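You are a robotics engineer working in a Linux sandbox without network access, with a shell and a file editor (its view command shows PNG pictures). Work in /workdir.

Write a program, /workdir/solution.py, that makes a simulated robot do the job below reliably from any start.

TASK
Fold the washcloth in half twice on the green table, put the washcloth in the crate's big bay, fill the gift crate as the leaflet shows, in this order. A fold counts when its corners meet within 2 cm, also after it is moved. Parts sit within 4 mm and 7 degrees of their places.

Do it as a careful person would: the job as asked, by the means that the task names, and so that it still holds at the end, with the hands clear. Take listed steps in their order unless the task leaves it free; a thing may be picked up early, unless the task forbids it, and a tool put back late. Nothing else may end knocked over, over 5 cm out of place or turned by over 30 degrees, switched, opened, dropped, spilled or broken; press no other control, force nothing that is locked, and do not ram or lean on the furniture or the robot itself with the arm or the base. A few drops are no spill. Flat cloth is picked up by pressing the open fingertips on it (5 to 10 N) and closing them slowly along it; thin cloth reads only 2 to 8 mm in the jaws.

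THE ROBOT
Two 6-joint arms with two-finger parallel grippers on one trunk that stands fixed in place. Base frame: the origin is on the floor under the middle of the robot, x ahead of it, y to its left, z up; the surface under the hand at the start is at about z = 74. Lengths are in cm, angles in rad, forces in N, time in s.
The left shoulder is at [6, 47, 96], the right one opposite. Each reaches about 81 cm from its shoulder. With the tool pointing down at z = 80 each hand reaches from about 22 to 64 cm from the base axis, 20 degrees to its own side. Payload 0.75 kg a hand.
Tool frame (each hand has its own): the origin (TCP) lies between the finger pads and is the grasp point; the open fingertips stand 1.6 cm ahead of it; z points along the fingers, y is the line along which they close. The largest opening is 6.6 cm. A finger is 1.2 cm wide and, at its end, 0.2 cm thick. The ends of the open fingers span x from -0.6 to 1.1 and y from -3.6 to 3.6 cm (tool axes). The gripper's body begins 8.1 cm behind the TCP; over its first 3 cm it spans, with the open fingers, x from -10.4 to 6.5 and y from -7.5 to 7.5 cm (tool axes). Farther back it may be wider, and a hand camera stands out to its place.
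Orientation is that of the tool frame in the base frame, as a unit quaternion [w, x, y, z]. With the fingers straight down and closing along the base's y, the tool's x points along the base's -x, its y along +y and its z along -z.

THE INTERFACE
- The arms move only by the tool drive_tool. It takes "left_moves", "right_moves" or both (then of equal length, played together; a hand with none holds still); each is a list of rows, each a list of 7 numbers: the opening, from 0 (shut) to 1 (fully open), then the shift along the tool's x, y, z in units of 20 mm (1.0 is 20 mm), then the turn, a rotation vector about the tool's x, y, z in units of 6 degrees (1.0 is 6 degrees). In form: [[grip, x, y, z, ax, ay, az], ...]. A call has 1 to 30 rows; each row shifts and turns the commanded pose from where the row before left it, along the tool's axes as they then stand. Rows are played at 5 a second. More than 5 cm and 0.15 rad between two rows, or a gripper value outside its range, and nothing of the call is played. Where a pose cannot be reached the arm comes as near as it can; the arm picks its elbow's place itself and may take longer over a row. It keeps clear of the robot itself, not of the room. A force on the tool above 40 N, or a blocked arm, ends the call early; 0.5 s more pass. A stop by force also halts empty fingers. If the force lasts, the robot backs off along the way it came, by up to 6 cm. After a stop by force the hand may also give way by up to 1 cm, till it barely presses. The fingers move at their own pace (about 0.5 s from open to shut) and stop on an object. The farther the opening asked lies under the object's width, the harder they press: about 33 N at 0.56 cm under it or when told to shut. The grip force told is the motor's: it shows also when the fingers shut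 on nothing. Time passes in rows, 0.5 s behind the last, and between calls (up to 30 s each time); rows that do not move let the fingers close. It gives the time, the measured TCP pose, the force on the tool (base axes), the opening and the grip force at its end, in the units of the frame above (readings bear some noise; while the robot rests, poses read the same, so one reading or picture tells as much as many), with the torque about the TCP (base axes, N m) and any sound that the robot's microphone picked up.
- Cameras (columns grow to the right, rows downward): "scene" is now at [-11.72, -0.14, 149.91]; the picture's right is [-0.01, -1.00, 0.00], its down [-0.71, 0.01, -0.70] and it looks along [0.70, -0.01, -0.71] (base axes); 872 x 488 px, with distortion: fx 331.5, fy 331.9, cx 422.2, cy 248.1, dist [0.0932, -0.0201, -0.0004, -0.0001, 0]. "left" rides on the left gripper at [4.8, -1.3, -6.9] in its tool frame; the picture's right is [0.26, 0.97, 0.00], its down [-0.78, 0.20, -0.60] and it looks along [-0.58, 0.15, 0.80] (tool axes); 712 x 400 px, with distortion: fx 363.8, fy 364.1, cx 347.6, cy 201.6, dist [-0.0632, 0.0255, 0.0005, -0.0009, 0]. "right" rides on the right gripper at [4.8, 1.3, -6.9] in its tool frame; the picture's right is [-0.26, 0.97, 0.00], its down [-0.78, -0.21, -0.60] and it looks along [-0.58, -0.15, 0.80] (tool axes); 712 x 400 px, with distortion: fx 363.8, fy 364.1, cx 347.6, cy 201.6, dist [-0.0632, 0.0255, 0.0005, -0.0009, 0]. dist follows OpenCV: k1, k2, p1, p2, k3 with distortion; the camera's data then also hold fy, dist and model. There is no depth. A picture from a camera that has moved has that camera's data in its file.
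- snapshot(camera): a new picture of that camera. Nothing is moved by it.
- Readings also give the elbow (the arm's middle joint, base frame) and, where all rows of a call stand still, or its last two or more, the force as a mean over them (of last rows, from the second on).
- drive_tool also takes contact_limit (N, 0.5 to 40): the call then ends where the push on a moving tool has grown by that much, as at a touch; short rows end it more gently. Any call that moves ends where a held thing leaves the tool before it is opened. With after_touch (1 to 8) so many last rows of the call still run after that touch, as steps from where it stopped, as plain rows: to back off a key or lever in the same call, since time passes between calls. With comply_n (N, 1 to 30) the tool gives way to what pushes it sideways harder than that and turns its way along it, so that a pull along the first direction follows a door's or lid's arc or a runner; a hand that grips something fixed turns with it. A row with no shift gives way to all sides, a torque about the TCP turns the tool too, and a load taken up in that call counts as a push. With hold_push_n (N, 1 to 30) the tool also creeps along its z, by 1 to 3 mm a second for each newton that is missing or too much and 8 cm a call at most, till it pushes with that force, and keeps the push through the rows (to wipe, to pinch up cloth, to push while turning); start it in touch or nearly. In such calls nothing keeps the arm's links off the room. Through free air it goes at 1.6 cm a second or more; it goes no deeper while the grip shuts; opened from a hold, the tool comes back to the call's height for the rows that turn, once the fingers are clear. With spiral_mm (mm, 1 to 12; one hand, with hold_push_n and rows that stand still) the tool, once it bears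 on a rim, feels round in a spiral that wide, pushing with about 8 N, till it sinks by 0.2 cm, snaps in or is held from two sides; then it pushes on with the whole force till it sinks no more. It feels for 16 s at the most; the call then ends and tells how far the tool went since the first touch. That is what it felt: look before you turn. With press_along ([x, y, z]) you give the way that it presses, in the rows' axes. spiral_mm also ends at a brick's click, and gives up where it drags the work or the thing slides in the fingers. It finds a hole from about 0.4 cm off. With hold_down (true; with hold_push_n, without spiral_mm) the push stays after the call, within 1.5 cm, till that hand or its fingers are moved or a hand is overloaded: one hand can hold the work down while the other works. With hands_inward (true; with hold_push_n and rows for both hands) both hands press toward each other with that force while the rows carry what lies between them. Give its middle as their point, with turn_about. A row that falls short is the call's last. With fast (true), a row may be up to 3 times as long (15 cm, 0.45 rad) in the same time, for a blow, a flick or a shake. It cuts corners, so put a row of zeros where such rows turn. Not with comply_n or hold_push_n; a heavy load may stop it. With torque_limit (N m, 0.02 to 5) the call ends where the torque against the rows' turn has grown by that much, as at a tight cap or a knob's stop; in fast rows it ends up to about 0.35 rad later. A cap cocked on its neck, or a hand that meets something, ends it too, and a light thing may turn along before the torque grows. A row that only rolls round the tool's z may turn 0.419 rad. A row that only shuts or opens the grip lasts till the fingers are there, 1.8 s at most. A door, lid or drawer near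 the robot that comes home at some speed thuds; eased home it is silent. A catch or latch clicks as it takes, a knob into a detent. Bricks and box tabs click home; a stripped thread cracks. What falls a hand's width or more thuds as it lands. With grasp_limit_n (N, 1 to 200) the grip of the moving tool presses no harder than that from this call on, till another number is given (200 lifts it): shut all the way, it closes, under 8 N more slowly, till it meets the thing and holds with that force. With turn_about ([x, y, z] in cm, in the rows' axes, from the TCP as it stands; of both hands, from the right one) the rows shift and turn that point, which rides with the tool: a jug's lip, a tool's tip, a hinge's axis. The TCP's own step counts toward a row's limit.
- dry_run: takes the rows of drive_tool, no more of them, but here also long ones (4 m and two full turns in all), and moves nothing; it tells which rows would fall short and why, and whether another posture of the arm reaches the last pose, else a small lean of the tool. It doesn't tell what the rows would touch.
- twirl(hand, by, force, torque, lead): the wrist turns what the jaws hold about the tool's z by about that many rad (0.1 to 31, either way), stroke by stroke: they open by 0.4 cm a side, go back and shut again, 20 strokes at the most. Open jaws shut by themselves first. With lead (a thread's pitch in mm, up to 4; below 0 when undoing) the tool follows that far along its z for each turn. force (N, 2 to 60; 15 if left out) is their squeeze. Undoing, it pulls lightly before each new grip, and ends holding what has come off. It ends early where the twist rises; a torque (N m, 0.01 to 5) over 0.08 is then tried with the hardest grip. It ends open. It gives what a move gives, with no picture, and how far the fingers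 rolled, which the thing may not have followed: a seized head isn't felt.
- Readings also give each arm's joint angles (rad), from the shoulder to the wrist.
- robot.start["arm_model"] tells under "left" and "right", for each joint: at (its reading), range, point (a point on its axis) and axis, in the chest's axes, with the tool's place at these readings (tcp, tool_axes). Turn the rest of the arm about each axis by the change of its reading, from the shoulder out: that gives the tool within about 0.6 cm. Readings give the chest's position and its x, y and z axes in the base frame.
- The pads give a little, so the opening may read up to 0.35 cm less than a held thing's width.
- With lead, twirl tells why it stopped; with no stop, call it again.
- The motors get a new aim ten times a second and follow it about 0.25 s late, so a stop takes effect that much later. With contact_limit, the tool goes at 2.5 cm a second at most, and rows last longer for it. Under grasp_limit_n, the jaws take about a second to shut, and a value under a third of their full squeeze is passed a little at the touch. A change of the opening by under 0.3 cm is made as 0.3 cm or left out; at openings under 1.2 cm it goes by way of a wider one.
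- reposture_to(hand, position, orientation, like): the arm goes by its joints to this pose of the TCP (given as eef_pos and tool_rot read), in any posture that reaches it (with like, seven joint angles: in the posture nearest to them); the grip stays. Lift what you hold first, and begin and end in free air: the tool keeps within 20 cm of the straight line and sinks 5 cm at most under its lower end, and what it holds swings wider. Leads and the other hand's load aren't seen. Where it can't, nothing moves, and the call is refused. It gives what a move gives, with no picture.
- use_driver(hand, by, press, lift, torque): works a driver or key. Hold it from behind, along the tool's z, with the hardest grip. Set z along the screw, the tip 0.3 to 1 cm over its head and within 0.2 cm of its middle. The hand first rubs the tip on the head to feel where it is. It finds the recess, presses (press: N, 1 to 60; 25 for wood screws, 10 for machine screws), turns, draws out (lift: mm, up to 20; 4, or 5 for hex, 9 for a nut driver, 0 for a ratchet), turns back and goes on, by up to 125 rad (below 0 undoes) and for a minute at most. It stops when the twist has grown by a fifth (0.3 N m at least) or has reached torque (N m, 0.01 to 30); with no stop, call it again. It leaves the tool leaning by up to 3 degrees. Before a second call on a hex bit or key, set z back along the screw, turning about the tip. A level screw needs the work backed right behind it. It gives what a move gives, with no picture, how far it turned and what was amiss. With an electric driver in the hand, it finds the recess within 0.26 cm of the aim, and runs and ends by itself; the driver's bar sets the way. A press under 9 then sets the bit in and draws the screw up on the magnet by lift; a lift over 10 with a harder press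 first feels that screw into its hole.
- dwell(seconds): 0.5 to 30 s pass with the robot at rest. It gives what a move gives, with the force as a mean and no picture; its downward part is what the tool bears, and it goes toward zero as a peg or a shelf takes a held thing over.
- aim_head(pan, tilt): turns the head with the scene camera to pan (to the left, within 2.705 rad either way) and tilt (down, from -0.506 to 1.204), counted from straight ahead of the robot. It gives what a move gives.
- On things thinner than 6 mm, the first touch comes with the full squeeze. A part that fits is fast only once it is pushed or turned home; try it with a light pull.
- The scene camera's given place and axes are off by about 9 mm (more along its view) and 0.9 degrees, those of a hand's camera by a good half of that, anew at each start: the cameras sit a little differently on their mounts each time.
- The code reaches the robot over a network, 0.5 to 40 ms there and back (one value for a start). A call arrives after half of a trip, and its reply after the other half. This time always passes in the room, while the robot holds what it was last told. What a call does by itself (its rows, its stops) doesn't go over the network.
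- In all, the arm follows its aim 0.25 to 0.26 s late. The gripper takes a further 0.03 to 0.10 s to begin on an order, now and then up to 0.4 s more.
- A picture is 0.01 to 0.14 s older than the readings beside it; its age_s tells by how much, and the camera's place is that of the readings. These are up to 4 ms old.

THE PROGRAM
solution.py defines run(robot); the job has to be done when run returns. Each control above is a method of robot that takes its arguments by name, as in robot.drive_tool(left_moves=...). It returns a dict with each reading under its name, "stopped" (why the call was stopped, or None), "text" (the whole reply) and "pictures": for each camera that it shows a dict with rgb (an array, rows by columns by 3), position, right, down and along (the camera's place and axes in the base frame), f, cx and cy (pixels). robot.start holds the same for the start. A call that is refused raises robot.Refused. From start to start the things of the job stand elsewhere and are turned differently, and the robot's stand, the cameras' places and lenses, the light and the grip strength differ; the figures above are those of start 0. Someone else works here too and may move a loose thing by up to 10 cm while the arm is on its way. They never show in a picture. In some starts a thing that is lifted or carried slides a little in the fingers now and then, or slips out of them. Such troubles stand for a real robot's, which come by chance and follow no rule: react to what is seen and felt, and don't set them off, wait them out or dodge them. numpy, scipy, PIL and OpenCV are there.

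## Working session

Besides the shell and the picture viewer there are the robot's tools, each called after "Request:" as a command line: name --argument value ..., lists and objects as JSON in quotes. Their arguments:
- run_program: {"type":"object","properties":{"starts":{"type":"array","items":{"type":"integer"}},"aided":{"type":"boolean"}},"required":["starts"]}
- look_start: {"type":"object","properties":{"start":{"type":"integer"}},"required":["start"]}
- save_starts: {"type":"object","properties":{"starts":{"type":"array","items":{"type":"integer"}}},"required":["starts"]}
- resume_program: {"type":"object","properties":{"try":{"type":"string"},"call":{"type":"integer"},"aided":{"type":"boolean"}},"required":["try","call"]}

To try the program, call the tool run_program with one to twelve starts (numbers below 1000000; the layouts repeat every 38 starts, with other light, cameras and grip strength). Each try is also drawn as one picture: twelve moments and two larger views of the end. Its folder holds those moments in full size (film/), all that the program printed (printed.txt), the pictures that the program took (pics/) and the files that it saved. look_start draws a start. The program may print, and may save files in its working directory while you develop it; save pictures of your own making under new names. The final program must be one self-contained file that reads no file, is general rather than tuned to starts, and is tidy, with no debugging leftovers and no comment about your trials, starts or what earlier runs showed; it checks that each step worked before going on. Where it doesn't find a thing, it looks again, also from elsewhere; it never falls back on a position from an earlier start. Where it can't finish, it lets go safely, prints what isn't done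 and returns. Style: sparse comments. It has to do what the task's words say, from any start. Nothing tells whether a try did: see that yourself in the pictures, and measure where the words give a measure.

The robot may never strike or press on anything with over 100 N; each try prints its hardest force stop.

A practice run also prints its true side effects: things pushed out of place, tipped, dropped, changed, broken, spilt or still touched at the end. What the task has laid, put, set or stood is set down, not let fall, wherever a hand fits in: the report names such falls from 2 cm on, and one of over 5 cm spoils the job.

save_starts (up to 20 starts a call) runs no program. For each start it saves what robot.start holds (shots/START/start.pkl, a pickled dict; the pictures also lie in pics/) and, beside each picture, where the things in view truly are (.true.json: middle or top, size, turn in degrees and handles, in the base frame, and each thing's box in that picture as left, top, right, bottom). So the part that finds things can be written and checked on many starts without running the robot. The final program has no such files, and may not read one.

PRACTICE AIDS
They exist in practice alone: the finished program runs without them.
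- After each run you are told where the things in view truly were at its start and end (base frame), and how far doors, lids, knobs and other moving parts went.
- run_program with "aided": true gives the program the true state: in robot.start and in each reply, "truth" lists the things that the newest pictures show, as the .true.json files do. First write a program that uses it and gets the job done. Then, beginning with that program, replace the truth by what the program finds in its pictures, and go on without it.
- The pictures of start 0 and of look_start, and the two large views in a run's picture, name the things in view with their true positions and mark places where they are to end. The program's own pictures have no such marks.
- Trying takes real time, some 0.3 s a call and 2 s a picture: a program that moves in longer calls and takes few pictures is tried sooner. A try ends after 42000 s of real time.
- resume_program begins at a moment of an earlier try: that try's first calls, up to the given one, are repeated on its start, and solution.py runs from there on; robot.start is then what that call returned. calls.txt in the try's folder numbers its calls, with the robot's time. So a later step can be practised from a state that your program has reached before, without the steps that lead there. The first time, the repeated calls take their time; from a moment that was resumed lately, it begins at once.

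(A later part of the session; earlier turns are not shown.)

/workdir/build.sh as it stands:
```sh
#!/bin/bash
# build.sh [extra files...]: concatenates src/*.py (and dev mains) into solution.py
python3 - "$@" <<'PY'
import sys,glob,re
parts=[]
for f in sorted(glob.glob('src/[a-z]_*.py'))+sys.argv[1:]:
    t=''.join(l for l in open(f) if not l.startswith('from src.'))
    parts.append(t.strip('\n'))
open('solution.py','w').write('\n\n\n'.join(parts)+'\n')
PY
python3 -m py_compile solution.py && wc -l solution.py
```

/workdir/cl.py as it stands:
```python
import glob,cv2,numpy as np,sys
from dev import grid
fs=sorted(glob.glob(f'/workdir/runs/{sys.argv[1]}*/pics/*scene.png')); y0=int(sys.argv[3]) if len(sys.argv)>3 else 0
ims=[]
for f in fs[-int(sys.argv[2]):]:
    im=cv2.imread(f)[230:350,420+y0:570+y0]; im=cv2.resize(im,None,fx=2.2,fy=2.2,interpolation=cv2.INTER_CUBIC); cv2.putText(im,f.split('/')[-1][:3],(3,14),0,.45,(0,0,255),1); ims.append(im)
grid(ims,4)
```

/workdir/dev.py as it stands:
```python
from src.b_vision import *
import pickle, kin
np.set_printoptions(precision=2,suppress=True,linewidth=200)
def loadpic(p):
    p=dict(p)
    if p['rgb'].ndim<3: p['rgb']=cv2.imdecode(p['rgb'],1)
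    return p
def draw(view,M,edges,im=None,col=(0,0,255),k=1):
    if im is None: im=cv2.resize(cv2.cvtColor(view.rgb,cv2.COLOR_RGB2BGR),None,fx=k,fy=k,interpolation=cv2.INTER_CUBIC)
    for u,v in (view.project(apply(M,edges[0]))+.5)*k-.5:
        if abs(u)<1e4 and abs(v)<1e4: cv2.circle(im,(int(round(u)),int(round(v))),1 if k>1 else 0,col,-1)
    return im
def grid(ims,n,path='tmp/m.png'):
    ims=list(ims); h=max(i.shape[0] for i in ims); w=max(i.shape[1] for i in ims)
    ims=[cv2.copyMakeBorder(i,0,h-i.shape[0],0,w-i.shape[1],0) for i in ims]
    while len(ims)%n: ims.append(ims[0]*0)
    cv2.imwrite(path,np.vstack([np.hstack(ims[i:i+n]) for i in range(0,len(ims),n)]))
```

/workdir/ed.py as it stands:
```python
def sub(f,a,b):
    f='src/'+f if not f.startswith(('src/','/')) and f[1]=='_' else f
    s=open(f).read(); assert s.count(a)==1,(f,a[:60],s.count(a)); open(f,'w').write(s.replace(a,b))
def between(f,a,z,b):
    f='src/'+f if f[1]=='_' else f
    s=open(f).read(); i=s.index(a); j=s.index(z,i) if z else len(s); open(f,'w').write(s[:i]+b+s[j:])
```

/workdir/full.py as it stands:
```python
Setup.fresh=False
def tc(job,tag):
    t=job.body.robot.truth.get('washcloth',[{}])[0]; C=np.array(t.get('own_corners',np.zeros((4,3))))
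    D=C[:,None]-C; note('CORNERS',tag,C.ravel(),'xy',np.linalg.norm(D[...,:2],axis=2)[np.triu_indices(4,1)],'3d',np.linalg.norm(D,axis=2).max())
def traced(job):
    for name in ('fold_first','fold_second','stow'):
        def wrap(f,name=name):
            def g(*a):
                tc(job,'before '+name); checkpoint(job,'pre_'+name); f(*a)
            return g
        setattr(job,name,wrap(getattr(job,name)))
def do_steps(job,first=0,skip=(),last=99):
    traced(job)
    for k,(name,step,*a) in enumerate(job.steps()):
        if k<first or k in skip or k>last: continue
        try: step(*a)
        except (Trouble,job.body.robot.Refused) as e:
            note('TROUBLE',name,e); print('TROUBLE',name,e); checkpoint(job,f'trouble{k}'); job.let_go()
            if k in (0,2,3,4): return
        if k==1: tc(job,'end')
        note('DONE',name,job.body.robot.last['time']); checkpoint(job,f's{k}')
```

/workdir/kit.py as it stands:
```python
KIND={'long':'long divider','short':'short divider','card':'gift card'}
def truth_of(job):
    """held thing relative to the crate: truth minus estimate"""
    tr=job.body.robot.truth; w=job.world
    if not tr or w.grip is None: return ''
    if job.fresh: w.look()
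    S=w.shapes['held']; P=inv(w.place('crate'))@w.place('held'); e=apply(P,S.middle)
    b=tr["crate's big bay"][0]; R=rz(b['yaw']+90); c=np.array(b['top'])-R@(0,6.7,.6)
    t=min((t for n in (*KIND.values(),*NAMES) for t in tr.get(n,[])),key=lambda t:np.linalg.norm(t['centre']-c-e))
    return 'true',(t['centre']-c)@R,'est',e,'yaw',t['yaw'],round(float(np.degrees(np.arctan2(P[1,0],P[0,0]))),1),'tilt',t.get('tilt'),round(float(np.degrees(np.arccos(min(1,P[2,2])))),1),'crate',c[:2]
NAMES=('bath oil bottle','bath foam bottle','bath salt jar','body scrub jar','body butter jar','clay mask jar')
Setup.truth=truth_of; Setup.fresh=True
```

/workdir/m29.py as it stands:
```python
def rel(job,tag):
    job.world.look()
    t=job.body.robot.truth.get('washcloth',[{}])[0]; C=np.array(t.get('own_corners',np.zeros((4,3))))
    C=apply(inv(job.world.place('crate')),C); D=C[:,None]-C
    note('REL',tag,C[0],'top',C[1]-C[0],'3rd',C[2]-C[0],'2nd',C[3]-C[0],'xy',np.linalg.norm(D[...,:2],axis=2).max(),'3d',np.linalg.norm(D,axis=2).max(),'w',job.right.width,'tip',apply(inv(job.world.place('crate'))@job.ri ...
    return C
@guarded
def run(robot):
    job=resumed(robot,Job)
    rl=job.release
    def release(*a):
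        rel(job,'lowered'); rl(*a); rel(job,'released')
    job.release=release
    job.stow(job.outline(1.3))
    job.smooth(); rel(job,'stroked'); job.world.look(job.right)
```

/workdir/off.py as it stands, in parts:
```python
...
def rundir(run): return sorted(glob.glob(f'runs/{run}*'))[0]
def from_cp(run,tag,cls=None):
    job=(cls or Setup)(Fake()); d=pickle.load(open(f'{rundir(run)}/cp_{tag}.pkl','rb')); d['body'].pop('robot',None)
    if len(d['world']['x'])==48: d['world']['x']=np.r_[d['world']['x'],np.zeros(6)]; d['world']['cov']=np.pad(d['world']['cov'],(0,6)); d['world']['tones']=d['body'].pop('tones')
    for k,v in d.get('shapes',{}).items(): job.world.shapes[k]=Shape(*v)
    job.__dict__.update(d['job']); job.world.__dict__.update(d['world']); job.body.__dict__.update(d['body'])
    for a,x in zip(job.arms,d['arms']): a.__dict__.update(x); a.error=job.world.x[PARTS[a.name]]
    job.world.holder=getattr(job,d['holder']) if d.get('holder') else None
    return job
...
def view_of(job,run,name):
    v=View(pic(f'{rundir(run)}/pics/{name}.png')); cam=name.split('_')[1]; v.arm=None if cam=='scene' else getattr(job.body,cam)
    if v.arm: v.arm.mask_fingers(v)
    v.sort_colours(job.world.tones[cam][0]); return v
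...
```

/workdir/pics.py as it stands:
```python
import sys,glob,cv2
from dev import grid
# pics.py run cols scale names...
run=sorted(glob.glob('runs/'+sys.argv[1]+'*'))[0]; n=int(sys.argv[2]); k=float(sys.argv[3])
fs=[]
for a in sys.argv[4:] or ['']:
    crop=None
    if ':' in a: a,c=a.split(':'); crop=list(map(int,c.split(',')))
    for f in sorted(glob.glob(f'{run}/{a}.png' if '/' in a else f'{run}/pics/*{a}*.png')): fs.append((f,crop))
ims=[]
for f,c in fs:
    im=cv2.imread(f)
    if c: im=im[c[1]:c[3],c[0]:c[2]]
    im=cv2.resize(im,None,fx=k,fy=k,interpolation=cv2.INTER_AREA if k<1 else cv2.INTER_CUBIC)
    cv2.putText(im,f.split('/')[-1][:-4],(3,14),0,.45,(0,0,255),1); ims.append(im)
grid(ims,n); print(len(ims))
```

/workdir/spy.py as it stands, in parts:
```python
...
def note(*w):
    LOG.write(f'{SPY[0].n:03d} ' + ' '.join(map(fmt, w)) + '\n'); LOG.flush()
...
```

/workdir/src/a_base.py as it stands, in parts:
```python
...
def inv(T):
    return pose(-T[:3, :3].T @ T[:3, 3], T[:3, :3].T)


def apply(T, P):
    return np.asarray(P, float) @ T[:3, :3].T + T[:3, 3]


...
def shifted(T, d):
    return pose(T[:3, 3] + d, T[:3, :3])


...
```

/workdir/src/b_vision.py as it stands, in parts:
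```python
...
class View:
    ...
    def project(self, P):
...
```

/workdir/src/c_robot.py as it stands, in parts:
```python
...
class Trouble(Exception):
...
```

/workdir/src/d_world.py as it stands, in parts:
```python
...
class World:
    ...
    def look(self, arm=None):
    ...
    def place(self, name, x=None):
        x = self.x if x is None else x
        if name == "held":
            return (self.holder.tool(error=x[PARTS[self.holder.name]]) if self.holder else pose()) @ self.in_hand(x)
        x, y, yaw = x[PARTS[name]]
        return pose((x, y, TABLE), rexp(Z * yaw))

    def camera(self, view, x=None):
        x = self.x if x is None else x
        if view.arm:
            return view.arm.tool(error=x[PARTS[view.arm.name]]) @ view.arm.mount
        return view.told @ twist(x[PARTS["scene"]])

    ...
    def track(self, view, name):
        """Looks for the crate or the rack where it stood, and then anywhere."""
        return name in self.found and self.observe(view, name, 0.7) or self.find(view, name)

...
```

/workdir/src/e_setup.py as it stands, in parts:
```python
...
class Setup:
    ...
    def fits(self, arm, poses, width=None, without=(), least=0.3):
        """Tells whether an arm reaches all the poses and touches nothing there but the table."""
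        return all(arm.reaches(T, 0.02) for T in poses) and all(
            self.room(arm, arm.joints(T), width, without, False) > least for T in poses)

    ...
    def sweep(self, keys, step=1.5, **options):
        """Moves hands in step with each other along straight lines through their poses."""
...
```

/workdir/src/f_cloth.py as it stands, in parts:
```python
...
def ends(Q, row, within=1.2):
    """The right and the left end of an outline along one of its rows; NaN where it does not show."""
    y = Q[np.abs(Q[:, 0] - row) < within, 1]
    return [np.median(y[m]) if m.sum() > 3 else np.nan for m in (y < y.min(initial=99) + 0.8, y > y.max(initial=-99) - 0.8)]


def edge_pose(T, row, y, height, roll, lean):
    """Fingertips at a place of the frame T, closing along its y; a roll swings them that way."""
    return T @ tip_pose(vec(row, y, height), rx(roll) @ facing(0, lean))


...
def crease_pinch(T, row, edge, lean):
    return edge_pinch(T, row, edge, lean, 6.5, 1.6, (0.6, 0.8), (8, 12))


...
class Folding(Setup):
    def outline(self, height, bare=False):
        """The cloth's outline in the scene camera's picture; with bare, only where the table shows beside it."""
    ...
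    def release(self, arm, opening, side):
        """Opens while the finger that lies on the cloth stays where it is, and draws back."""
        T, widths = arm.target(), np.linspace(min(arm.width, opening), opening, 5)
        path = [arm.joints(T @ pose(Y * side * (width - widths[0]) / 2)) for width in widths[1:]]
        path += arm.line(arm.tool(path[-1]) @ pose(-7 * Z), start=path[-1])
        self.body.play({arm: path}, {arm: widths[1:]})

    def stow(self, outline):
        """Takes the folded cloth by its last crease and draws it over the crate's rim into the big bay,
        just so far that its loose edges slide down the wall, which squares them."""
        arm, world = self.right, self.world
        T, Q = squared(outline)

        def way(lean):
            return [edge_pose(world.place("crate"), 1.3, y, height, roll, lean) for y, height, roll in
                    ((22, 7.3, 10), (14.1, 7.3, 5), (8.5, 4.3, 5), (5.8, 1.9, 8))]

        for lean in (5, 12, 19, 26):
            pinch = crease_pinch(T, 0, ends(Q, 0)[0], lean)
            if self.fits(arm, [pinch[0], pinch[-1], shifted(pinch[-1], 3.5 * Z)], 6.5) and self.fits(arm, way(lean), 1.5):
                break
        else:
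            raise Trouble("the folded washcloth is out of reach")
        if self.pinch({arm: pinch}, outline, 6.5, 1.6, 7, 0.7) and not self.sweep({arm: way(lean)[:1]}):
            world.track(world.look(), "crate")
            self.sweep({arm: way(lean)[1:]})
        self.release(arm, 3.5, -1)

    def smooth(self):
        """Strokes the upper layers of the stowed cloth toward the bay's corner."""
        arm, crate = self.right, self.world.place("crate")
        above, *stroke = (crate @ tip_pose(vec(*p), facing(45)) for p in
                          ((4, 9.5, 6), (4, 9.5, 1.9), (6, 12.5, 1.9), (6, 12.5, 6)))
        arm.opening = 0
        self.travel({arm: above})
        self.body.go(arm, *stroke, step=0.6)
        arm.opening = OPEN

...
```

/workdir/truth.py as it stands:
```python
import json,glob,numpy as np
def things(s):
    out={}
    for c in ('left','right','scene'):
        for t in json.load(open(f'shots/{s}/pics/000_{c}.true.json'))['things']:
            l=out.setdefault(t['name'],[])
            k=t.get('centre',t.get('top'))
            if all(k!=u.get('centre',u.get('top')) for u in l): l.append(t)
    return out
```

View /workdir/tmp/m.png

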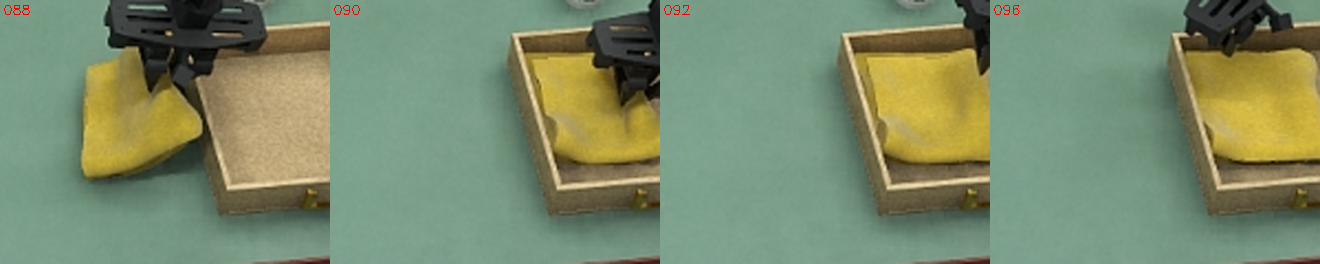

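```bash
cd /workdir && ls runs/045*/film runs/045*/pics | tr '\n' ' '; python3 pics.py 045 2 1 097_right; python3 - <<'EOF'
import cv2,glob,numpy as np
a=cv2.imread(sorted(glob.glob('/workdir/runs/045*/pics/*right.png'))[-1])
b=cv2.imread(sorted(glob.glob('/workdir/runs/045*/pics/*scene.png'))[-1])[230:330,440:570]
b=cv2.resize(b,None,fx=4,fy=4,interpolation=cv2.INTER_CUBIC)
cv2.imwrite('/workdir/tmp/m.png',np.hstack([a,b]))
EOF
```

```text
runs/045_start26/film: 00_93s.png 01_93s.png 02_93s.png 03_99s.png 04_100s.png 05_106s.png 06_111s.png 07_115s.png 08_117s.png 09_124s.png 10_124s.png 11_124s.png  runs/045_start26/pics: 073_scene.json 073_scene.png 074_scene.json 074_scene.png 080_scene.json 080_scene.png 088_scene.json 088_scene.png 090_scene.json 090_scene.png 092_scene.json 092_scene.png 096_scene.json 096_scene.png 097_right.json 097_right.png 1
```

View /workdir/tmp/m.png

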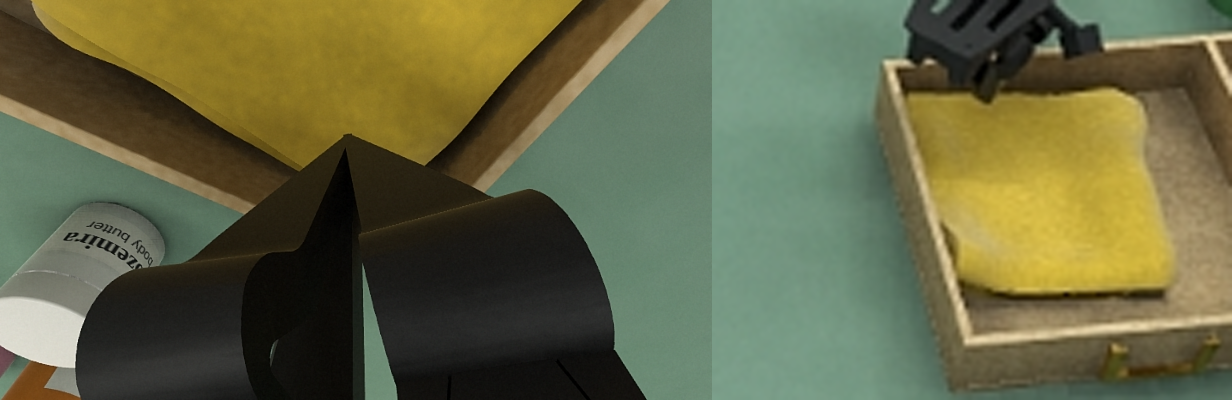

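```bash
cd /workdir && sed -i 's/(5.8, 1.9, 8)/(6.0, 1.9, 8)/' src/f_cloth.py && ./res.sh 037 pre_stow && ./build.sh spy.py tmp/res.py kit.py full.py m29.py
```

```text
resume runs/037_start1 call 58
2031 solution.py
```

Request:
resume_program --try "runs/037_start1" --call 58 --aided true

```text
start 1: the program ran to its end; ended at 122 s after 21 calls; force stops 0; side effects: none; picture: runs/046_start1/film.png
truly, at the start (base frame, cm): washcloth middle [42.2, 5.2, 74.4], its own corners [[27.4, 20.0, 74.3], [27.2, -9.4, 74.3], [56.5, -9.3, 74.4], [57.2, 19.6, 74.3]], 100% lying open; green table top [65.5, -3.0, 74.0], turned -90.0 degrees; crate's big bay top [38.3, -23.3, 74.6], turned -90.0 degrees; long divider middle [45.6, 32.4, 76.5], turned -94.0 degrees; short divider middle [41.3, 36.0, 76.5], turned -94.0 degrees; short divider middle [36.8, 36.3, 76.5], turned -94.0 degrees; gift card middle [38.3, 25.7, 77.2], turned -94.0 degrees; bath oil bottle middle [66.1, -30.2, 78.9], turned -20.0 degrees; bath foam bottle middle [55.2, -48.0, 78.9], turned 92.0 degrees; bath salt jar middle [75.2, -31.2, 77.7], turned 9.0 degrees; body scrub jar middle [67.7, -40.3, 77.7], turned 106.0 degrees; body butter jar middle [62.2, -20.0, 77.2], turned 94.0 degrees; clay mask jar middle [67.8, -52.2, 77.2], turned 135.0 degrees; divider rack middle [41.1, 32.8, 74.7], turned -94.0 degrees; lane divider middle [61.0, -80.5, 76.9], turned -90.0 degrees; lane divider middle [61.0, -85.5, 76.9], turned -90.0 degrees
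truly, at the end (base frame, cm): washcloth middle [39.6, -21.9, 75.8], its own corners [[45.6, -15.5, 74.9], [47.2, -15.5, 76.8], [47.0, -14.4, 75.9], [46.8, -14.1, 75.3]], 27% lying open; green table top [65.5, -3.0, 74.0], turned -90.0 degrees; crate's big bay top [38.3, -23.3, 74.6], turned -90.0 degrees; long divider middle [45.6, 32.4, 76.5], turned -94.0 degrees; short divider middle [41.3, 36.0, 76.5], turned -94.0 degrees; short divider middle [36.8, 36.3, 76.5], turned -94.0 degrees; gift card middle [38.3, 25.7, 77.2], turned -94.0 degrees; bath oil bottle middle [66.1, -30.2, 78.9], turned -20.0 degrees; bath foam bottle middle [55.2, -48.0, 78.9], turned 92.0 degrees; bath salt jar middle [75.2, -31.2, 77.7], turned 9.0 degrees; body scrub jar middle [67.7, -40.3, 77.7], turned 106.0 degrees; body butter jar middle [62.2, -20.0, 77.2], turned 94.0 degrees; clay mask jar middle [67.8, -52.2, 77.2], turned 135.0 degrees; gift crate middle [38.0, -30.0, 76.6], turned -90.0 degrees; divider rack middle [41.1, 32.8, 74.7], turned -94.0 degrees; gift leaflet middle [80.5, 2.7, 87.3], turned -79.0 degrees
```

```bash
cd /workdir && cat runs/046*/log.txt | cut -c1-220; python3 cl.py 046 4 -40
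```

```text
067 pinch None (([-0.59  0.62 -0.03] 1.61))
069 lifted None (1.43)
071 observe crate None 1.00 0.01 [-0.01 -0.    0.   -0.    0.   -0.  ]
073 REL lowered [ 7.65 16.24  2.3 ] top [-1.1 -0.8  2.3] 3rd [-0.1 -0.   2.4] 2nd [0.3 0.  1.6] xy 1.61 3d 2.67 w 1.46 tip [1.58 6.52 2.29]
075 REL released [ 7.75 14.44  0.9 ] top [-0.09 -1.4   1.8 ] 3rd [0.6 0.  1.2] 2nd [0.5 0.5 0.6] xy 1.99 3d 2.33 w 3.48 tip [0.79 3.96 8.69]
078 REL stroked [ 7.75 14.54  0.9 ] top [1.6  0.01 1.9 ] 3rd [1.4  1.11 1.  ] 2nd [1.19 1.4  0.4 ] xy 1.84 3d 2.48 w 0.00 tip [ 6.12 12.38  5.86]
```

View /workdir/tmp/m.png

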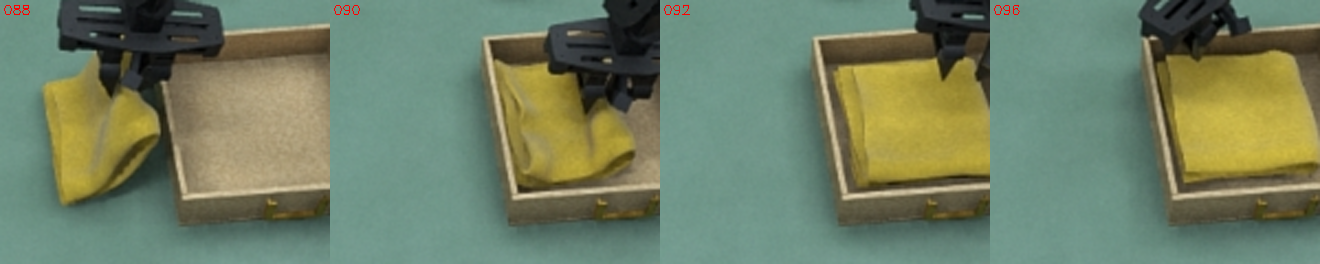

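```bash
cd /workdir && python3 - <<'EOF'
from ed import *
f='src/f_cloth.py'
sub(f,'world.place("crate"), 1.3, y, height','world.place("crate"), 2.0, y, height')
sub(f,'self.release(arm, 3.5, -1)','self.release(arm, 6.4, -1)')
sub(f,'((4, 9.5, 6), (4, 9.5, 1.9), (6, 12.5, 1.9), (6, 12.5, 6))','((4.6, 9.7, 6), (4.6, 9.7, 1.9), (5.9, 12.4, 1.9), (5.9, 12.4, 6))')
EOF
./build.sh spy.py tmp/res.py kit.py full.py m29.py
```

```text
2031 solution.py
```

Request:
resume_program --try "runs/037_start1" --call 58 --aided true

```text
start 1: the program ran to its end; ended at 121 s after 20 calls; force stops 0; side effects: none; picture: runs/047_start1/film.png
truly, at the start (base frame, cm): washcloth middle [42.2, 5.2, 74.4], its own corners [[27.4, 20.0, 74.3], [27.2, -9.4, 74.3], [56.5, -9.3, 74.4], [57.2, 19.6, 74.3]], 100% lying open; green table top [65.5, -3.0, 74.0], turned -90.0 degrees; crate's big bay top [38.3, -23.3, 74.6], turned -90.0 degrees; long divider middle [45.6, 32.4, 76.5], turned -94.0 degrees; short divider middle [41.3, 36.0, 76.5], turned -94.0 degrees; short divider middle [36.8, 36.3, 76.5], turned -94.0 degrees; gift card middle [38.3, 25.7, 77.2], turned -94.0 degrees; bath oil bottle middle [66.1, -30.2, 78.9], turned -20.0 degrees; bath foam bottle middle [55.2, -48.0, 78.9], turned 92.0 degrees; bath salt jar middle [75.2, -31.2, 77.7], turned 9.0 degrees; body scrub jar middle [67.7, -40.3, 77.7], turned 106.0 degrees; body butter jar middle [62.2, -20.0, 77.2], turned 94.0 degrees; clay mask jar middle [67.8, -52.2, 77.2], turned 135.0 degrees; divider rack middle [41.1, 32.8, 74.7], turned -94.0 degrees; lane divider middle [61.0, -80.5, 76.9], turned -90.0 degrees; lane divider middle [61.0, -85.5, 76.9], turned -90.0 degrees
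truly, at the end (base frame, cm): washcloth middle [40.2, -20.3, 76.0], its own corners [[46.3, -13.8, 76.0], [47.0, -14.5, 78.9], [46.9, -13.8, 78.9], [46.8, -13.8, 77.9]], 24% lying open; green table top [65.5, -3.0, 74.0], turned -90.0 degrees; crate's big bay top [38.3, -23.3, 74.6], turned -90.0 degrees; long divider middle [45.6, 32.4, 76.5], turned -94.0 degrees; short divider middle [41.3, 36.0, 76.5], turned -94.0 degrees; short divider middle [36.8, 36.3, 76.5], turned -94.0 degrees; gift card middle [38.3, 25.7, 77.2], turned -94.0 degrees; bath oil bottle middle [66.1, -30.2, 78.9], turned -20.0 degrees; bath foam bottle middle [55.2, -48.0, 78.9], turned 92.0 degrees; bath salt jar middle [75.2, -31.2, 77.7], turned 9.0 degrees; body scrub jar middle [67.7, -40.3, 77.7], turned 106.0 degrees; body butter jar middle [62.2, -20.0, 77.2], turned 94.0 degrees; clay mask jar middle [67.8, -52.2, 77.2], turned 135.0 degrees; gift crate middle [38.0, -30.0, 76.6], turned -90.0 degrees; divider rack middle [41.1, 32.8, 74.7], turned -94.0 degrees; gift leaflet middle [80.5, 2.7, 87.3], turned -79.0 degrees
```

```bash
cd /workdir && cat runs/047*/log.txt | cut -c1-220; python3 cl.py 047 4 -40
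```

```text
066 pinch None (([-0.53  0.53 -0.01] 1.65))
068 lifted None (1.44)
070 observe crate None 1.00 0.01 [-0.01 -0.01  0.   -0.    0.   -0.  ]
072 REL lowered [ 8.45 16.24  2.1 ] top [-0.7 -0.9  2.2] 3rd [ 0.3 -0.1  2.2] 2nd [0.4 0.  1.5] xy 1.42 3d 2.48 w 1.46 tip [2.15 6.27 2.35]
074 REL released [ 8.45 16.24  2.1 ] top [-0.5 -0.9  2.2] 3rd [ 0.3 -0.1  2.2] 2nd [0.4 0.  1.6] xy 1.27 3d 2.43 w 6.42 tip [1.37 2.76 8.29]
077 REL stroked [ 8.45 16.24  2.  ] top [ 0.7 -0.7  2.9] 3rd [0.6 0.  2.9] 2nd [0.5 0.  1.9] xy 0.99 3d 3.06 w 0.00 tip [ 5.91 12.34  5.85]
```

View /workdir/tmp/m.png

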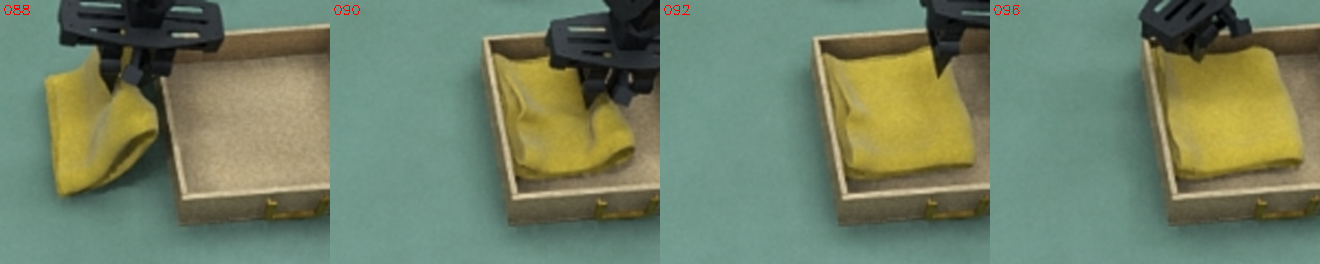

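```bash
cd /workdir && cat off.py | head -60; for r in 037 038 039 042 043 044 045 046 047; do echo $r $(ls runs/$r*/pics | grep scene.png | head -22 | cut -c1-3 | tr '\n' ' '); done; sed -n 1,140p src/d_world.py
```

```text
"""offline helpers: a job from a checkpoint or from the truth, pictures from run folders"""
import glob,json,pickle,importlib,sys
import numpy as np,cv2
from truth import things
M=importlib.import_module('src.'+sorted(glob.glob('src/[a-z]_*.py'))[-1][4:-3]); globals().update({k:v for k,v in vars(M).items() if k[0]!='_'})
np.set_printoptions(precision=2,suppress=True,linewidth=200)
class Fake:
    Refused=Exception
    def __init__(s,n=0): s.start=pickle.load(open(f'shots/{n}/start.pkl','rb'))
def rundir(run): return sorted(glob.glob(f'runs/{run}*'))[0]
def from_cp(run,tag,cls=None):
    job=(cls or Setup)(Fake()); d=pickle.load(open(f'{rundir(run)}/cp_{tag}.pkl','rb')); d['body'].pop('robot',None)
    if len(d['world']['x'])==48: d['world']['x']=np.r_[d['world']['x'],np.zeros(6)]; d['world']['cov']=np.pad(d['world']['cov'],(0,6)); d['world']['tones']=d['body'].pop('tones')
    for k,v in d.get('shapes',{}).items(): job.world.shapes[k]=Shape(*v)
    job.__dict__.update(d['job']); job.world.__dict__.update(d['world']); job.body.__dict__.update(d['body'])
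    for a,x in zip(job.arms,d['arms']): a.__dict__.update(x); a.error=job.world.x[PARTS[a.name]]
    job.world.holder=getattr(job,d['holder']) if d.get('holder') else None
    return job
def pic(path):
    p=json.load(open(path[:-4]+'.json')); p['rgb']=cv2.imread(path)[...,::-1]; return p
def view_of(job,run,name):
    v=View(pic(f'{rundir(run)}/pics/{name}.png')); cam=name.split('_')[1]; v.arm=None if cam=='scene' else getattr(job.body,cam)
    if v.arm: v.arm.mask_fingers(v)
    v.sort_colours(job.world.tones[cam][0]); return v
NAMES={'orange':'bath oil bottle','blue':'bath foam bottle','pink':'bath salt jar','green':'body scrub jar','white':'body butter jar','black':'clay mask jar'}
def mid(t): return np.array(t.get('centre',t.get('top')))
def from_truth(s,cls=None):
    job=(cls or Setup)(Fake(s)); t=things(s); w=job.world
    yaw=lambda n: np.radians([v for k,v in t[n][0].items() if 'yaw' in k or 'turn' in k][0])
    w.x[PARTS['crate']]=*(mid(t["crate's big bay"][0])[:2]-(0,6.7)),0
    if 'divider rack' not in t: t['divider rack']=[dict(t['long divider'][0])]; r=t['divider rack'][0]; r['centre']=mid(r)-rz(r['yaw'])@vec(0,4.5,0)
    w.x[PARTS['rack']]=*mid(t['divider rack'][0])[:2],yaw('divider rack'); w.found={'crate','rack'}
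    w.jars={k:vec(*mid(t[n][0])[:2],74) for k,n in NAMES.items() if n in t}
    if 'gift leaflet' in t:
        R=rexp(Z*(yaw('gift leaflet')+np.pi/2)); w.leaflet=pose(vec(*mid(t['gift leaflet'][0])[:2],74)-R@vec(9.7,0,0),R@ry(20))
    for a in job.arms: a.aim=a.q=a.joints(pose((36,45*a.side,101),DOWN))
    return job,t
037 000 008 025 026 033 047 048 051 059 061 063 067 068 073 084 085 096 103 114 126 134 145
038 073 074 075 081 088 091 093 095 097 099 101 102 106 108 110 112 114 117
039 074 075 076 083 092 094 096 098 100 102 103 107 109 111 114
042 000 008 026 027 034 048 049 054 062 064 068 069 074 082 088 089 101 109 119 131 140 145
043 000 008 026 027 034 048 049 056 064 066 070 071 076 084 090 091 103 112 117 128 137 147
044 072 073 074 080 087 089 091 093 095 097 099 101 103 108
045 073 074 080 088 090 092 096
046 073 074 080 088 090 092 096
047 074 075 080 088 090 092 096
from src.c_robot import *


# Where things are

def boxes_at(T, boxes):
    """Boxes that were moved and turned by quarters."""
    corners = [apply(T, np.reshape(box[:6], (3, 2)).T.astype(float)) for box in boxes]
    return [(*np.c_[P.min(0), P.max(0)].ravel(), box[6]) for P, box in zip(corners, boxes)]


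CRATE = [(-10.2, 10.2, -17.1, 17.1, 0, 0.6, "wood"), (-9.6, 9.6, -3.7, -3.1, 0.6, 5.2, "wood"),
         (-10.2, -9.6, -17.1, 17.1, 0, 5.2, "wood"), (9.6, 10.2, -17.1, 17.1, 0, 5.2, "wood"),
         (-9.6, 9.6, -17.1, -16.5, 0, 5.2, "wood"), (-9.6, 9.6, 16.5, 17.1, 0, 5.2, "wood")]
RACK = [(-10.4, 10.4, -5.6, 5.6, 0, 1.4, "rack")]
PLATES = {
    "long": [(-9.5, 9.5, -0.15, 0.15, 0, 2.1, "purple")]
    + [(a, b, -0.15, 0.15, 2.1, 4.2, "purple") for a, b in ((-9.5, -3.45), (-3.05, 3.05), (3.45, 9.5))],
    "short": [(-6.3, 6.3, -0.15, 0.15, 2.2, 4.2, "purple")]
    + [(a, b, -0.15, 0.15, 0, 2.2, "purple") for a, b in ((-6.3, -0.18), (0.18, 6.3))],
    "card": [(-2.5, 2.5, -0.1, 0.1, 0, 5.6, "card")]}
SLOTS = (("long", pose((0, 4.5, 0.4))), ("short", pose((-3.2, 0, 0.4))), ("short", pose((-3.2, -4.5, 0.4))),
         ("card", pose((7.25, -2.2, 0.4))))


def rack_shape(slots):
    return Shape(RACK + [box for kind, T in slots for box in boxes_at(T, PLATES[kind])])


JARS = {paint: Shape(tubes=[(2.5, 0, 7.05, paint), (1.28, 7.05, 9.76, paint)], step=0.3) for paint in ("orange", "blue")}
JARS |= {paint: Shape(tubes=[(2.6, 0, top, paint)], step=0.3)
         for paint, top in (("pink", 7.4), ("green", 7.4), ("white", 6.4), ("black", 6.4))}
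LEAFLET = Shape([(0, 1, -21, 21, 0, 28.2, "card")], step=5)
PLAY = np.radians((0.06, 0.1, 0.1, 0.3, 0.3, 0.3))
PARTS = {"scene": slice(0, 6), "crate": slice(6, 9), "rack": slice(9, 12), "left": slice(12, 30),
         "right": slice(30, 48), "held": slice(48, 54)}


def on_plane(view, camera, uv, z):
    d = view.rays(uv) @ camera[:3, :3].T
    return camera[:3, 3] + d * ((z - camera[2, 3]) / np.minimum(d[..., 2:], -0.05))


def blobs(mask, least=30):
    """Outlines of a mask's patches, the largest first."""
    found = cv2.findContours(mask.astype(np.uint8), cv2.RETR_EXTERNAL, cv2.CHAIN_APPROX_NONE)[0]
    return [c[:, 0].astype(float) for c in sorted(found, key=cv2.contourArea, reverse=True) if cv2.contourArea(c) > least]


def rectangle(P):
    """Middle, length, width and the long side's angle of the smallest rectangle round points."""
    middle, (a, b), angle = cv2.minAreaRect(P[:, :2].astype(np.float32))
    return vec(*middle), max(a, b), min(a, b), np.radians(angle + 90 * (b > a))


def locate_jar(view, camera, paint, spots):
    """The spot on which a jar's colour best fills its outline without spilling over, and the score."""
    tubes = JARS[paint].tubes
    spots = spots[view.shows(camera, spots + Z * (tubes[-1][2] - 0.3), paint) > 0.5]
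    if not len(spots):
        return None, 0.0
    ahead = unit((spots - camera[:3, 3]) * (1, 1, 0))
    frames = np.stack([ahead, np.cross(Z, ahead), np.broadcast_to(Z, ahead.shape)], 1)
    turn = np.linspace(0, 2 * np.pi, 8, endpoint=False)
    inside = [(0.75 * r * np.cos(a), 0.75 * r * np.sin(a), z) for r, _, top, _ in tubes for a in turn
              for z in (top - 0.1, top - 1.2)]
    r, _, top, _ = tubes[-1]
    outside = [((r + 0.9) * np.cos(a), (r + 0.9) * np.sin(a), top + 0.2) for a in np.linspace(-1, 1, 5)]
    outside += [(0, s * (tubes[0][0] + 0.8), tubes[0][2] - d) for s in (-1, 1) for d in (0, 1, 2)]
    foot = [(0, s * 1.6, z) for s in (-1, 0, 1) for z in (0.8, 2, 3.2)]
    def share(P, *paints):
        return view.shows(camera, spots[:, None] + np.array(P) @ frames, *paints).mean(1)

    score = share(inside, paint) - share(outside, paint) - 0.5 * share(foot, "table") + 0.2 * share(outside, "table")
    return spots[score.argmax()], score.max()


def table_spots(x0, x1, y0, y1, step):
    return np.stack(np.meshgrid(np.arange(x0, x1, step), np.arange(y0, y1, step), [TABLE]), -1).reshape(-1, 3)


class World:
    """A Kalman filter over the crate, the rack, a held thing and the errors of the scene camera and both arms."""

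    def __init__(self, body):
        self.body = body
        arm = np.r_[0.4, 0.4, 0.4, np.radians((0.45, 0.45, 0.45, 0.8, 1, 1, 1.5, 1.5, 2.5)), PLAY]
        self.x = np.zeros(54)
        self.cov = np.diag(np.r_[0.6, 0.6, 1.0, [0.01] * 3, np.zeros(6), arm, arm, np.zeros(6)] ** 2)
        for arm in body.arms:
            arm.error = self.x[PARTS[arm.name]]
        self.shapes = {"crate": Shape(CRATE), "rack": rack_shape(SLOTS)}
        self.found, self.jars, self.packed, self.leaflet = set(), {}, {}, None
        self.front = self.right_end = self.holder = self.grip = None
        self.tones = {}

    def look(self, arm=None):
        name = arm.name if arm else "scene"
        view = View(self.body.robot.snapshot(camera=name)["pictures"][name])
        view.arm = arm
        for other in self.body.arms:
            if other is arm:
                arm.mask_fingers(view)
            else:
                other.mask_arm(view, self.camera(view))
        tone, share = view.table_tone()
        if share > self.tones.get(name, (0, -1))[1]:
            self.tones[name] = tone, share
        view.sort_colours(self.tones[name][0])
        return view

    def hold(self, arm, shape, grip, doubt):
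        """From now on a shape rides with a hand, at about the pose grip in its frame; with no hand it stands there."""
        self.drop()
        self.holder, self.grip, self.shapes["held"] = arm, grip, shape
        self.reset("held", 0, doubt)
        if arm:
            arm.load = apply(grip, shape.hull[::1 + len(shape.hull) // 120])

    def drop(self):
        if self.holder:
            self.holder.load = np.zeros((0, 3))
        self.holder = self.grip = None

    def in_hand(self, x=None):
        return self.grip @ twist((self.x if x is None else x)[PARTS["held"]])

    def solids(self, *without):
        """Everything known to stand on the table, as shapes and their poses."""
        things = {name: (self.shapes[name], self.place(name)) for name in self.found}
        things |= {paint: (JARS[paint], pose(p)) for paint, p in self.jars.items()}
        things |= {paint: (JARS[paint], self.place("crate") @ pose(p)) for paint, p in self.packed.items()}
        if self.leaflet is not None:
            things["leaflet"] = LEAFLET, self.leaflet
        return [thing for name, thing in things.items() if name not in without]

    def clearance(self, P, radius=0.0, without=(), floor=True):
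        """How near points come to things; up to 3 cm is told."""
        radius = np.broadcast_to(radius, len(P))
        least = min(3.0, (P[:, 2] - radius).min() - TABLE) if floor else 3.0
```

```bash
cd /workdir && cat > t30.py <<'EOF'
from off import *
import dev
ims=[]
for run,cp,names in (('038','037',['093','099']),('042','042',['082']),('043','043',['084']),('044','042',['089','095']),('045','042',['088','090']),('046','037',['088','090']),('047','037',['088','090'])):
    job=from_cp(cp,'pre_stow',Job); C=job.world.place('crate')
    for n in names:
        v=view_of(job,run,n+'_scene'); job.world.look=lambda: v
        Q=apply(inv(C),job.outline(1.3)); k=np.argmax(Q[:,0]+Q[:,1]); k2=np.argmax(-Q[:,0]+Q[:,1])
        print(run,n,'far corner',Q[k,:2],'near',Q[k2,:2],'ymax',Q[:,1].max().round(2))
        xs,ys=np.meshgrid(np.arange(32,-4,-0.1),np.arange(14,-12,-0.1))
        P=apply(C,np.c_[ys.ravel(),xs.ravel(),np.full(xs.size,1.3)])
        uv=v.project(apply(inv(job.world.camera(v)),P)).reshape(*xs.shape,2).astype(np.float32)
        im=cv2.remap(cv2.imread(f'{rundir(run)}/pics/{n}_scene.png'),uv[...,0],uv[...,1],cv2.INTER_CUBIC); cv2.putText(im,run+' '+n,(3,14),0,.45,(0,0,255),1); ims.append(im)
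dev.grid(ims,4)
EOF
python3 t30.py; grep -n "def " src/b_vision.py
```

```text
038 093 far corner [11.38 19.24] near [-6.6  22.77] ymax 23.41
038 099 far corner [ 9.18 13.32] near [-6.17 14.7 ] ymax 15.02
042 082 far corner [ 8.31 28.26] near [-6.27 30.15] ymax 30.65
043 084 far corner [ 7.59 29.14] near [-7.5 29.1] ymax 29.58
044 089 far corner [ 8.51 28.15] near [-6.04 29.81] ymax 30.28
044 095 far corner [10.01 13.3 ] near [-5.  15.2] ymax 15.44
045 088 far corner [ 9.56 27.75] near [-5.07 29.9 ] ymax 30.34
045 090 far corner [10.59 15.52] near [-4.74 14.98] ymax 15.71
046 088 far corner [ 7.75 29.2 ] near [-7.31 28.32] ymax 29.57
046 090 far corner [ 9.54 15.94] near [-6.71 16.12] ymax 16.25
047 088 far corner [ 8.66 28.99] near [-6.39 28.55] ymax 29.31
047 090 far corner [10.84 15.75] near [-5.6  16.16] ymax 16.25
31:def tones(img):
39:    def __init__(self, picture):
51:    def cover(self, P):
59:    def table_tone(self):
71:    def sort_colours(self, table):
78:    def shows(self, camera, P, *paints):
84:    def mask(self, *paints):
87:    def project(self, P):
96:    def rays(self, uv):
103:    def sees(self, uv, margin=3):
108:    def sample(self, uv, img=None):
121:    def __init__(self, boxes=(), tubes=(), step=0.5):
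147:    def edges(self, eye):
158:    def distance(self, P):
166:    def hits(self, o, d):
185:def cast(camera, rays, scene):
200:def image_normals(view, P, D):
206:def visible_edges(view, camera, shape, T, others=(), margin=3):
223:def find_steps(view, uv, n, step, reach):
243:def edge_terms(view, M, edges, reach):
254:def fit_edges(view, M, edges, cov, reaches=(8, 5, 3, 2, 2), expected=None):
273:def search_edges(view, M, edges, cov, count=6):
303:def match_shape(view, shape, T, expected, cov, others=(), reach=8):
305:    def edges(M):
```

View /workdir/tmp/m.png

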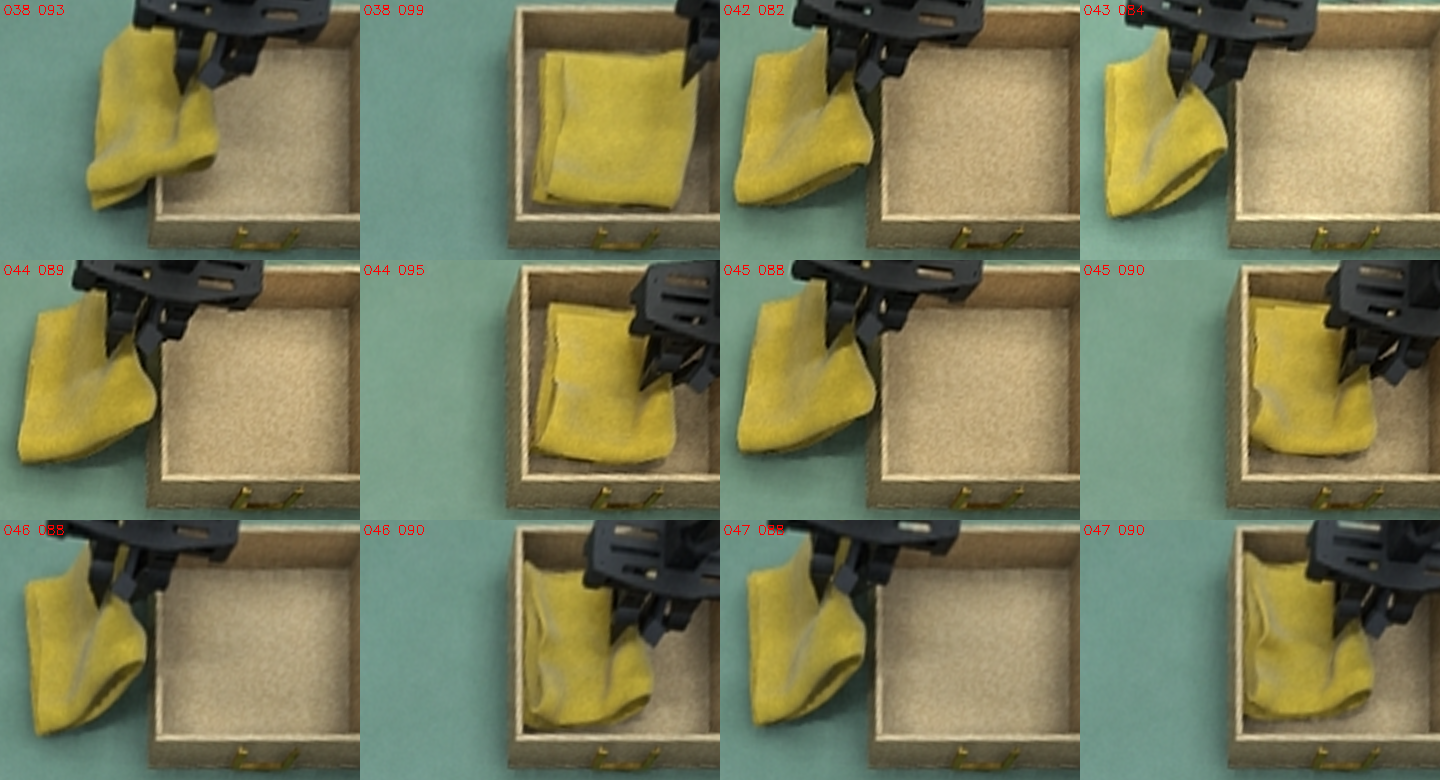

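```bash
cd /workdir && python3 - <<'EOF'
from ed import *
f='src/f_cloth.py'
between(f,'''        def way(lean):''','''    def smooth(self):''','''        def way(lean, x=1.3, end=5.5):
            return [edge_pose(world.place("crate"), x, y, height, roll, lean) for y, height, roll in
                    ((22, 7.3, 10), (14.1, 7.3, 5), (8.5, 4.3, 5), (end, 1.9, 8))]

        for lean in (5, 12, 19, 26):
            pinch = crease_pinch(T, 0, ends(Q, 0)[0], lean)
            if self.fits(arm, [pinch[0], pinch[-1], shifted(pinch[-1], 3.5 * Z)], 6.5) and self.fits(arm, way(lean), 1.5):
                break
        else:
            raise Trouble("the folded washcloth is out of reach")
        if self.pinch({arm: pinch}, outline, 6.5, 1.6, 7, 0.7) and not self.sweep({arm: way(lean)[:1]}):
            world.track(world.look(), "crate")
            Q = apply(inv(world.place("crate")), self.outline(1.3))
            x, y, _ = max(Q[Q[:, 1] > 26], key=sum, default=(8.6, 28.5, 0))
            self.body.note("trailing", x, y)
            self.sweep({arm: way(lean, np.clip(9.9 - x, 0.6, 2.3), np.clip(34.05 - y, 4.3, 6.3))[1:]})
        self.release(arm, 6.4, -1)

''')
sub(f,'key=sum','key=lambda p: p[0] + p[1]')
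EOF
grep -n "def smooth" src/f_cloth.py; ./build.sh spy.py tmp/res.py kit.py full.py m29.py
```

```text
248:    def smooth(self):
2034 solution.py
```

```bash
cd /workdir && sed -n 222,260p src/f_cloth.py; cat ed.py
```

```text
        self.body.play({arm: path}, {arm: widths[1:]})

    def stow(self, outline):
        """Takes the folded cloth by its last crease and draws it over the crate's rim into the big bay,
        just so far that its loose edges slide down the wall, which squares them."""
        arm, world = self.right, self.world
        T, Q = squared(outline)

        def way(lean, x=1.3, end=5.5):
            return [edge_pose(world.place("crate"), x, y, height, roll, lean) for y, height, roll in
                    ((22, 7.3, 10), (14.1, 7.3, 5), (8.5, 4.3, 5), (end, 1.9, 8))]

        for lean in (5, 12, 19, 26):
            pinch = crease_pinch(T, 0, ends(Q, 0)[0], lean)
            if self.fits(arm, [pinch[0], pinch[-1], shifted(pinch[-1], 3.5 * Z)], 6.5) and self.fits(arm, way(lean), 1.5):
                break
        else:
            raise Trouble("the folded washcloth is out of reach")
        if self.pinch({arm: pinch}, outline, 6.5, 1.6, 7, 0.7) and not self.sweep({arm: way(lean)[:1]}):
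            world.track(world.look(), "crate")
            Q = apply(inv(world.place("crate")), self.outline(1.3))
            x, y, _ = max(Q[Q[:, 1] > 26], key=lambda p: p[0] + p[1], default=(8.6, 28.5, 0))
            self.body.note("trailing", x, y)
            self.sweep({arm: way(lean, np.clip(9.9 - x, 0.6, 2.3), np.clip(34.05 - y, 4.3, 6.3))[1:]})
        self.release(arm, 6.4, -1)

    def smooth(self):
        """Strokes the upper layers of the stowed cloth toward the bay's corner."""
        arm, crate = self.right, self.world.place("crate")
        above, *stroke = (crate @ tip_pose(vec(*p), facing(45)) for p in
                          ((4.6, 9.7, 6), (4.6, 9.7, 1.9), (5.9, 12.4, 1.9), (5.9, 12.4, 6)))
        arm.opening = 0
        self.travel({arm: above})
        self.body.go(arm, *stroke, step=0.6)
        arm.opening = OPEN

    def pack_cloth(self):
        """Does to the cloth whatever its shape shows to be next."""
        folds = 0
def sub(f,a,b):
    f='src/'+f if not f.startswith(('src/','/')) and f[1]=='_' else f
    s=open(f).read(); assert s.count(a)==1,(f,a[:60],s.count(a)); open(f,'w').write(s.replace(a,b))
def between(f,a,z,b):
    f='src/'+f if f[1]=='_' else f
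    s=open(f).read(); i=s.index(a); j=s.index(z,i) if z else len(s); open(f,'w').write(s[:i]+b+s[j:])
```

Request:
resume_program --try "runs/037_start1" --call 58 --aided true

```text
start 1: the program ran to its end; ended at 122 s after 23 calls; force stops 0; side effects: none; picture: runs/048_start1/film.png
truly, at the start (base frame, cm): washcloth middle [42.2, 5.2, 74.4], its own corners [[27.4, 20.0, 74.3], [27.2, -9.4, 74.3], [56.5, -9.3, 74.4], [57.2, 19.6, 74.3]], 100% lying open; green table top [65.5, -3.0, 74.0], turned -90.0 degrees; crate's big bay top [38.3, -23.3, 74.6], turned -90.0 degrees; long divider middle [45.6, 32.4, 76.5], turned -94.0 degrees; short divider middle [41.3, 36.0, 76.5], turned -94.0 degrees; short divider middle [36.8, 36.3, 76.5], turned -94.0 degrees; gift card middle [38.3, 25.7, 77.2], turned -94.0 degrees; bath oil bottle middle [66.1, -30.2, 78.9], turned -20.0 degrees; bath foam bottle middle [55.2, -48.0, 78.9], turned 92.0 degrees; bath salt jar middle [75.2, -31.2, 77.7], turned 9.0 degrees; body scrub jar middle [67.7, -40.3, 77.7], turned 106.0 degrees; body butter jar middle [62.2, -20.0, 77.2], turned 94.0 degrees; clay mask jar middle [67.8, -52.2, 77.2], turned 135.0 degrees; divider rack middle [41.1, 32.8, 74.7], turned -94.0 degrees; lane divider middle [61.0, -80.5, 76.9], turned -90.0 degrees; lane divider middle [61.0, -85.5, 76.9], turned -90.0 degrees
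truly, at the end (base frame, cm): washcloth middle [39.5, -20.4, 75.9], its own corners [[45.8, -13.8, 75.2], [46.6, -14.3, 78.2], [46.5, -13.8, 77.8], [46.4, -13.8, 77.0]], 25% lying open; green table top [65.5, -3.0, 74.0], turned -90.0 degrees; crate's big bay top [38.3, -23.3, 74.6], turned -90.0 degrees; long divider middle [45.6, 32.4, 76.5], turned -94.0 degrees; short divider middle [41.3, 36.0, 76.5], turned -94.0 degrees; short divider middle [36.8, 36.3, 76.5], turned -94.0 degrees; gift card middle [38.3, 25.7, 77.2], turned -94.0 degrees; bath oil bottle middle [66.1, -30.2, 78.9], turned -20.0 degrees; bath foam bottle middle [55.2, -48.0, 78.9], turned 92.0 degrees; bath salt jar middle [75.2, -31.2, 77.7], turned 9.0 degrees; body scrub jar middle [67.7, -40.3, 77.7], turned 106.0 degrees; body butter jar middle [62.2, -20.0, 77.2], turned 94.0 degrees; clay mask jar middle [67.8, -52.2, 77.2], turned 135.0 degrees; gift crate middle [38.0, -30.0, 76.6], turned -90.0 degrees; divider rack middle [41.1, 32.8, 74.7], turned -94.0 degrees; gift leaflet middle [80.5, 2.7, 87.3], turned -79.0 degrees
```

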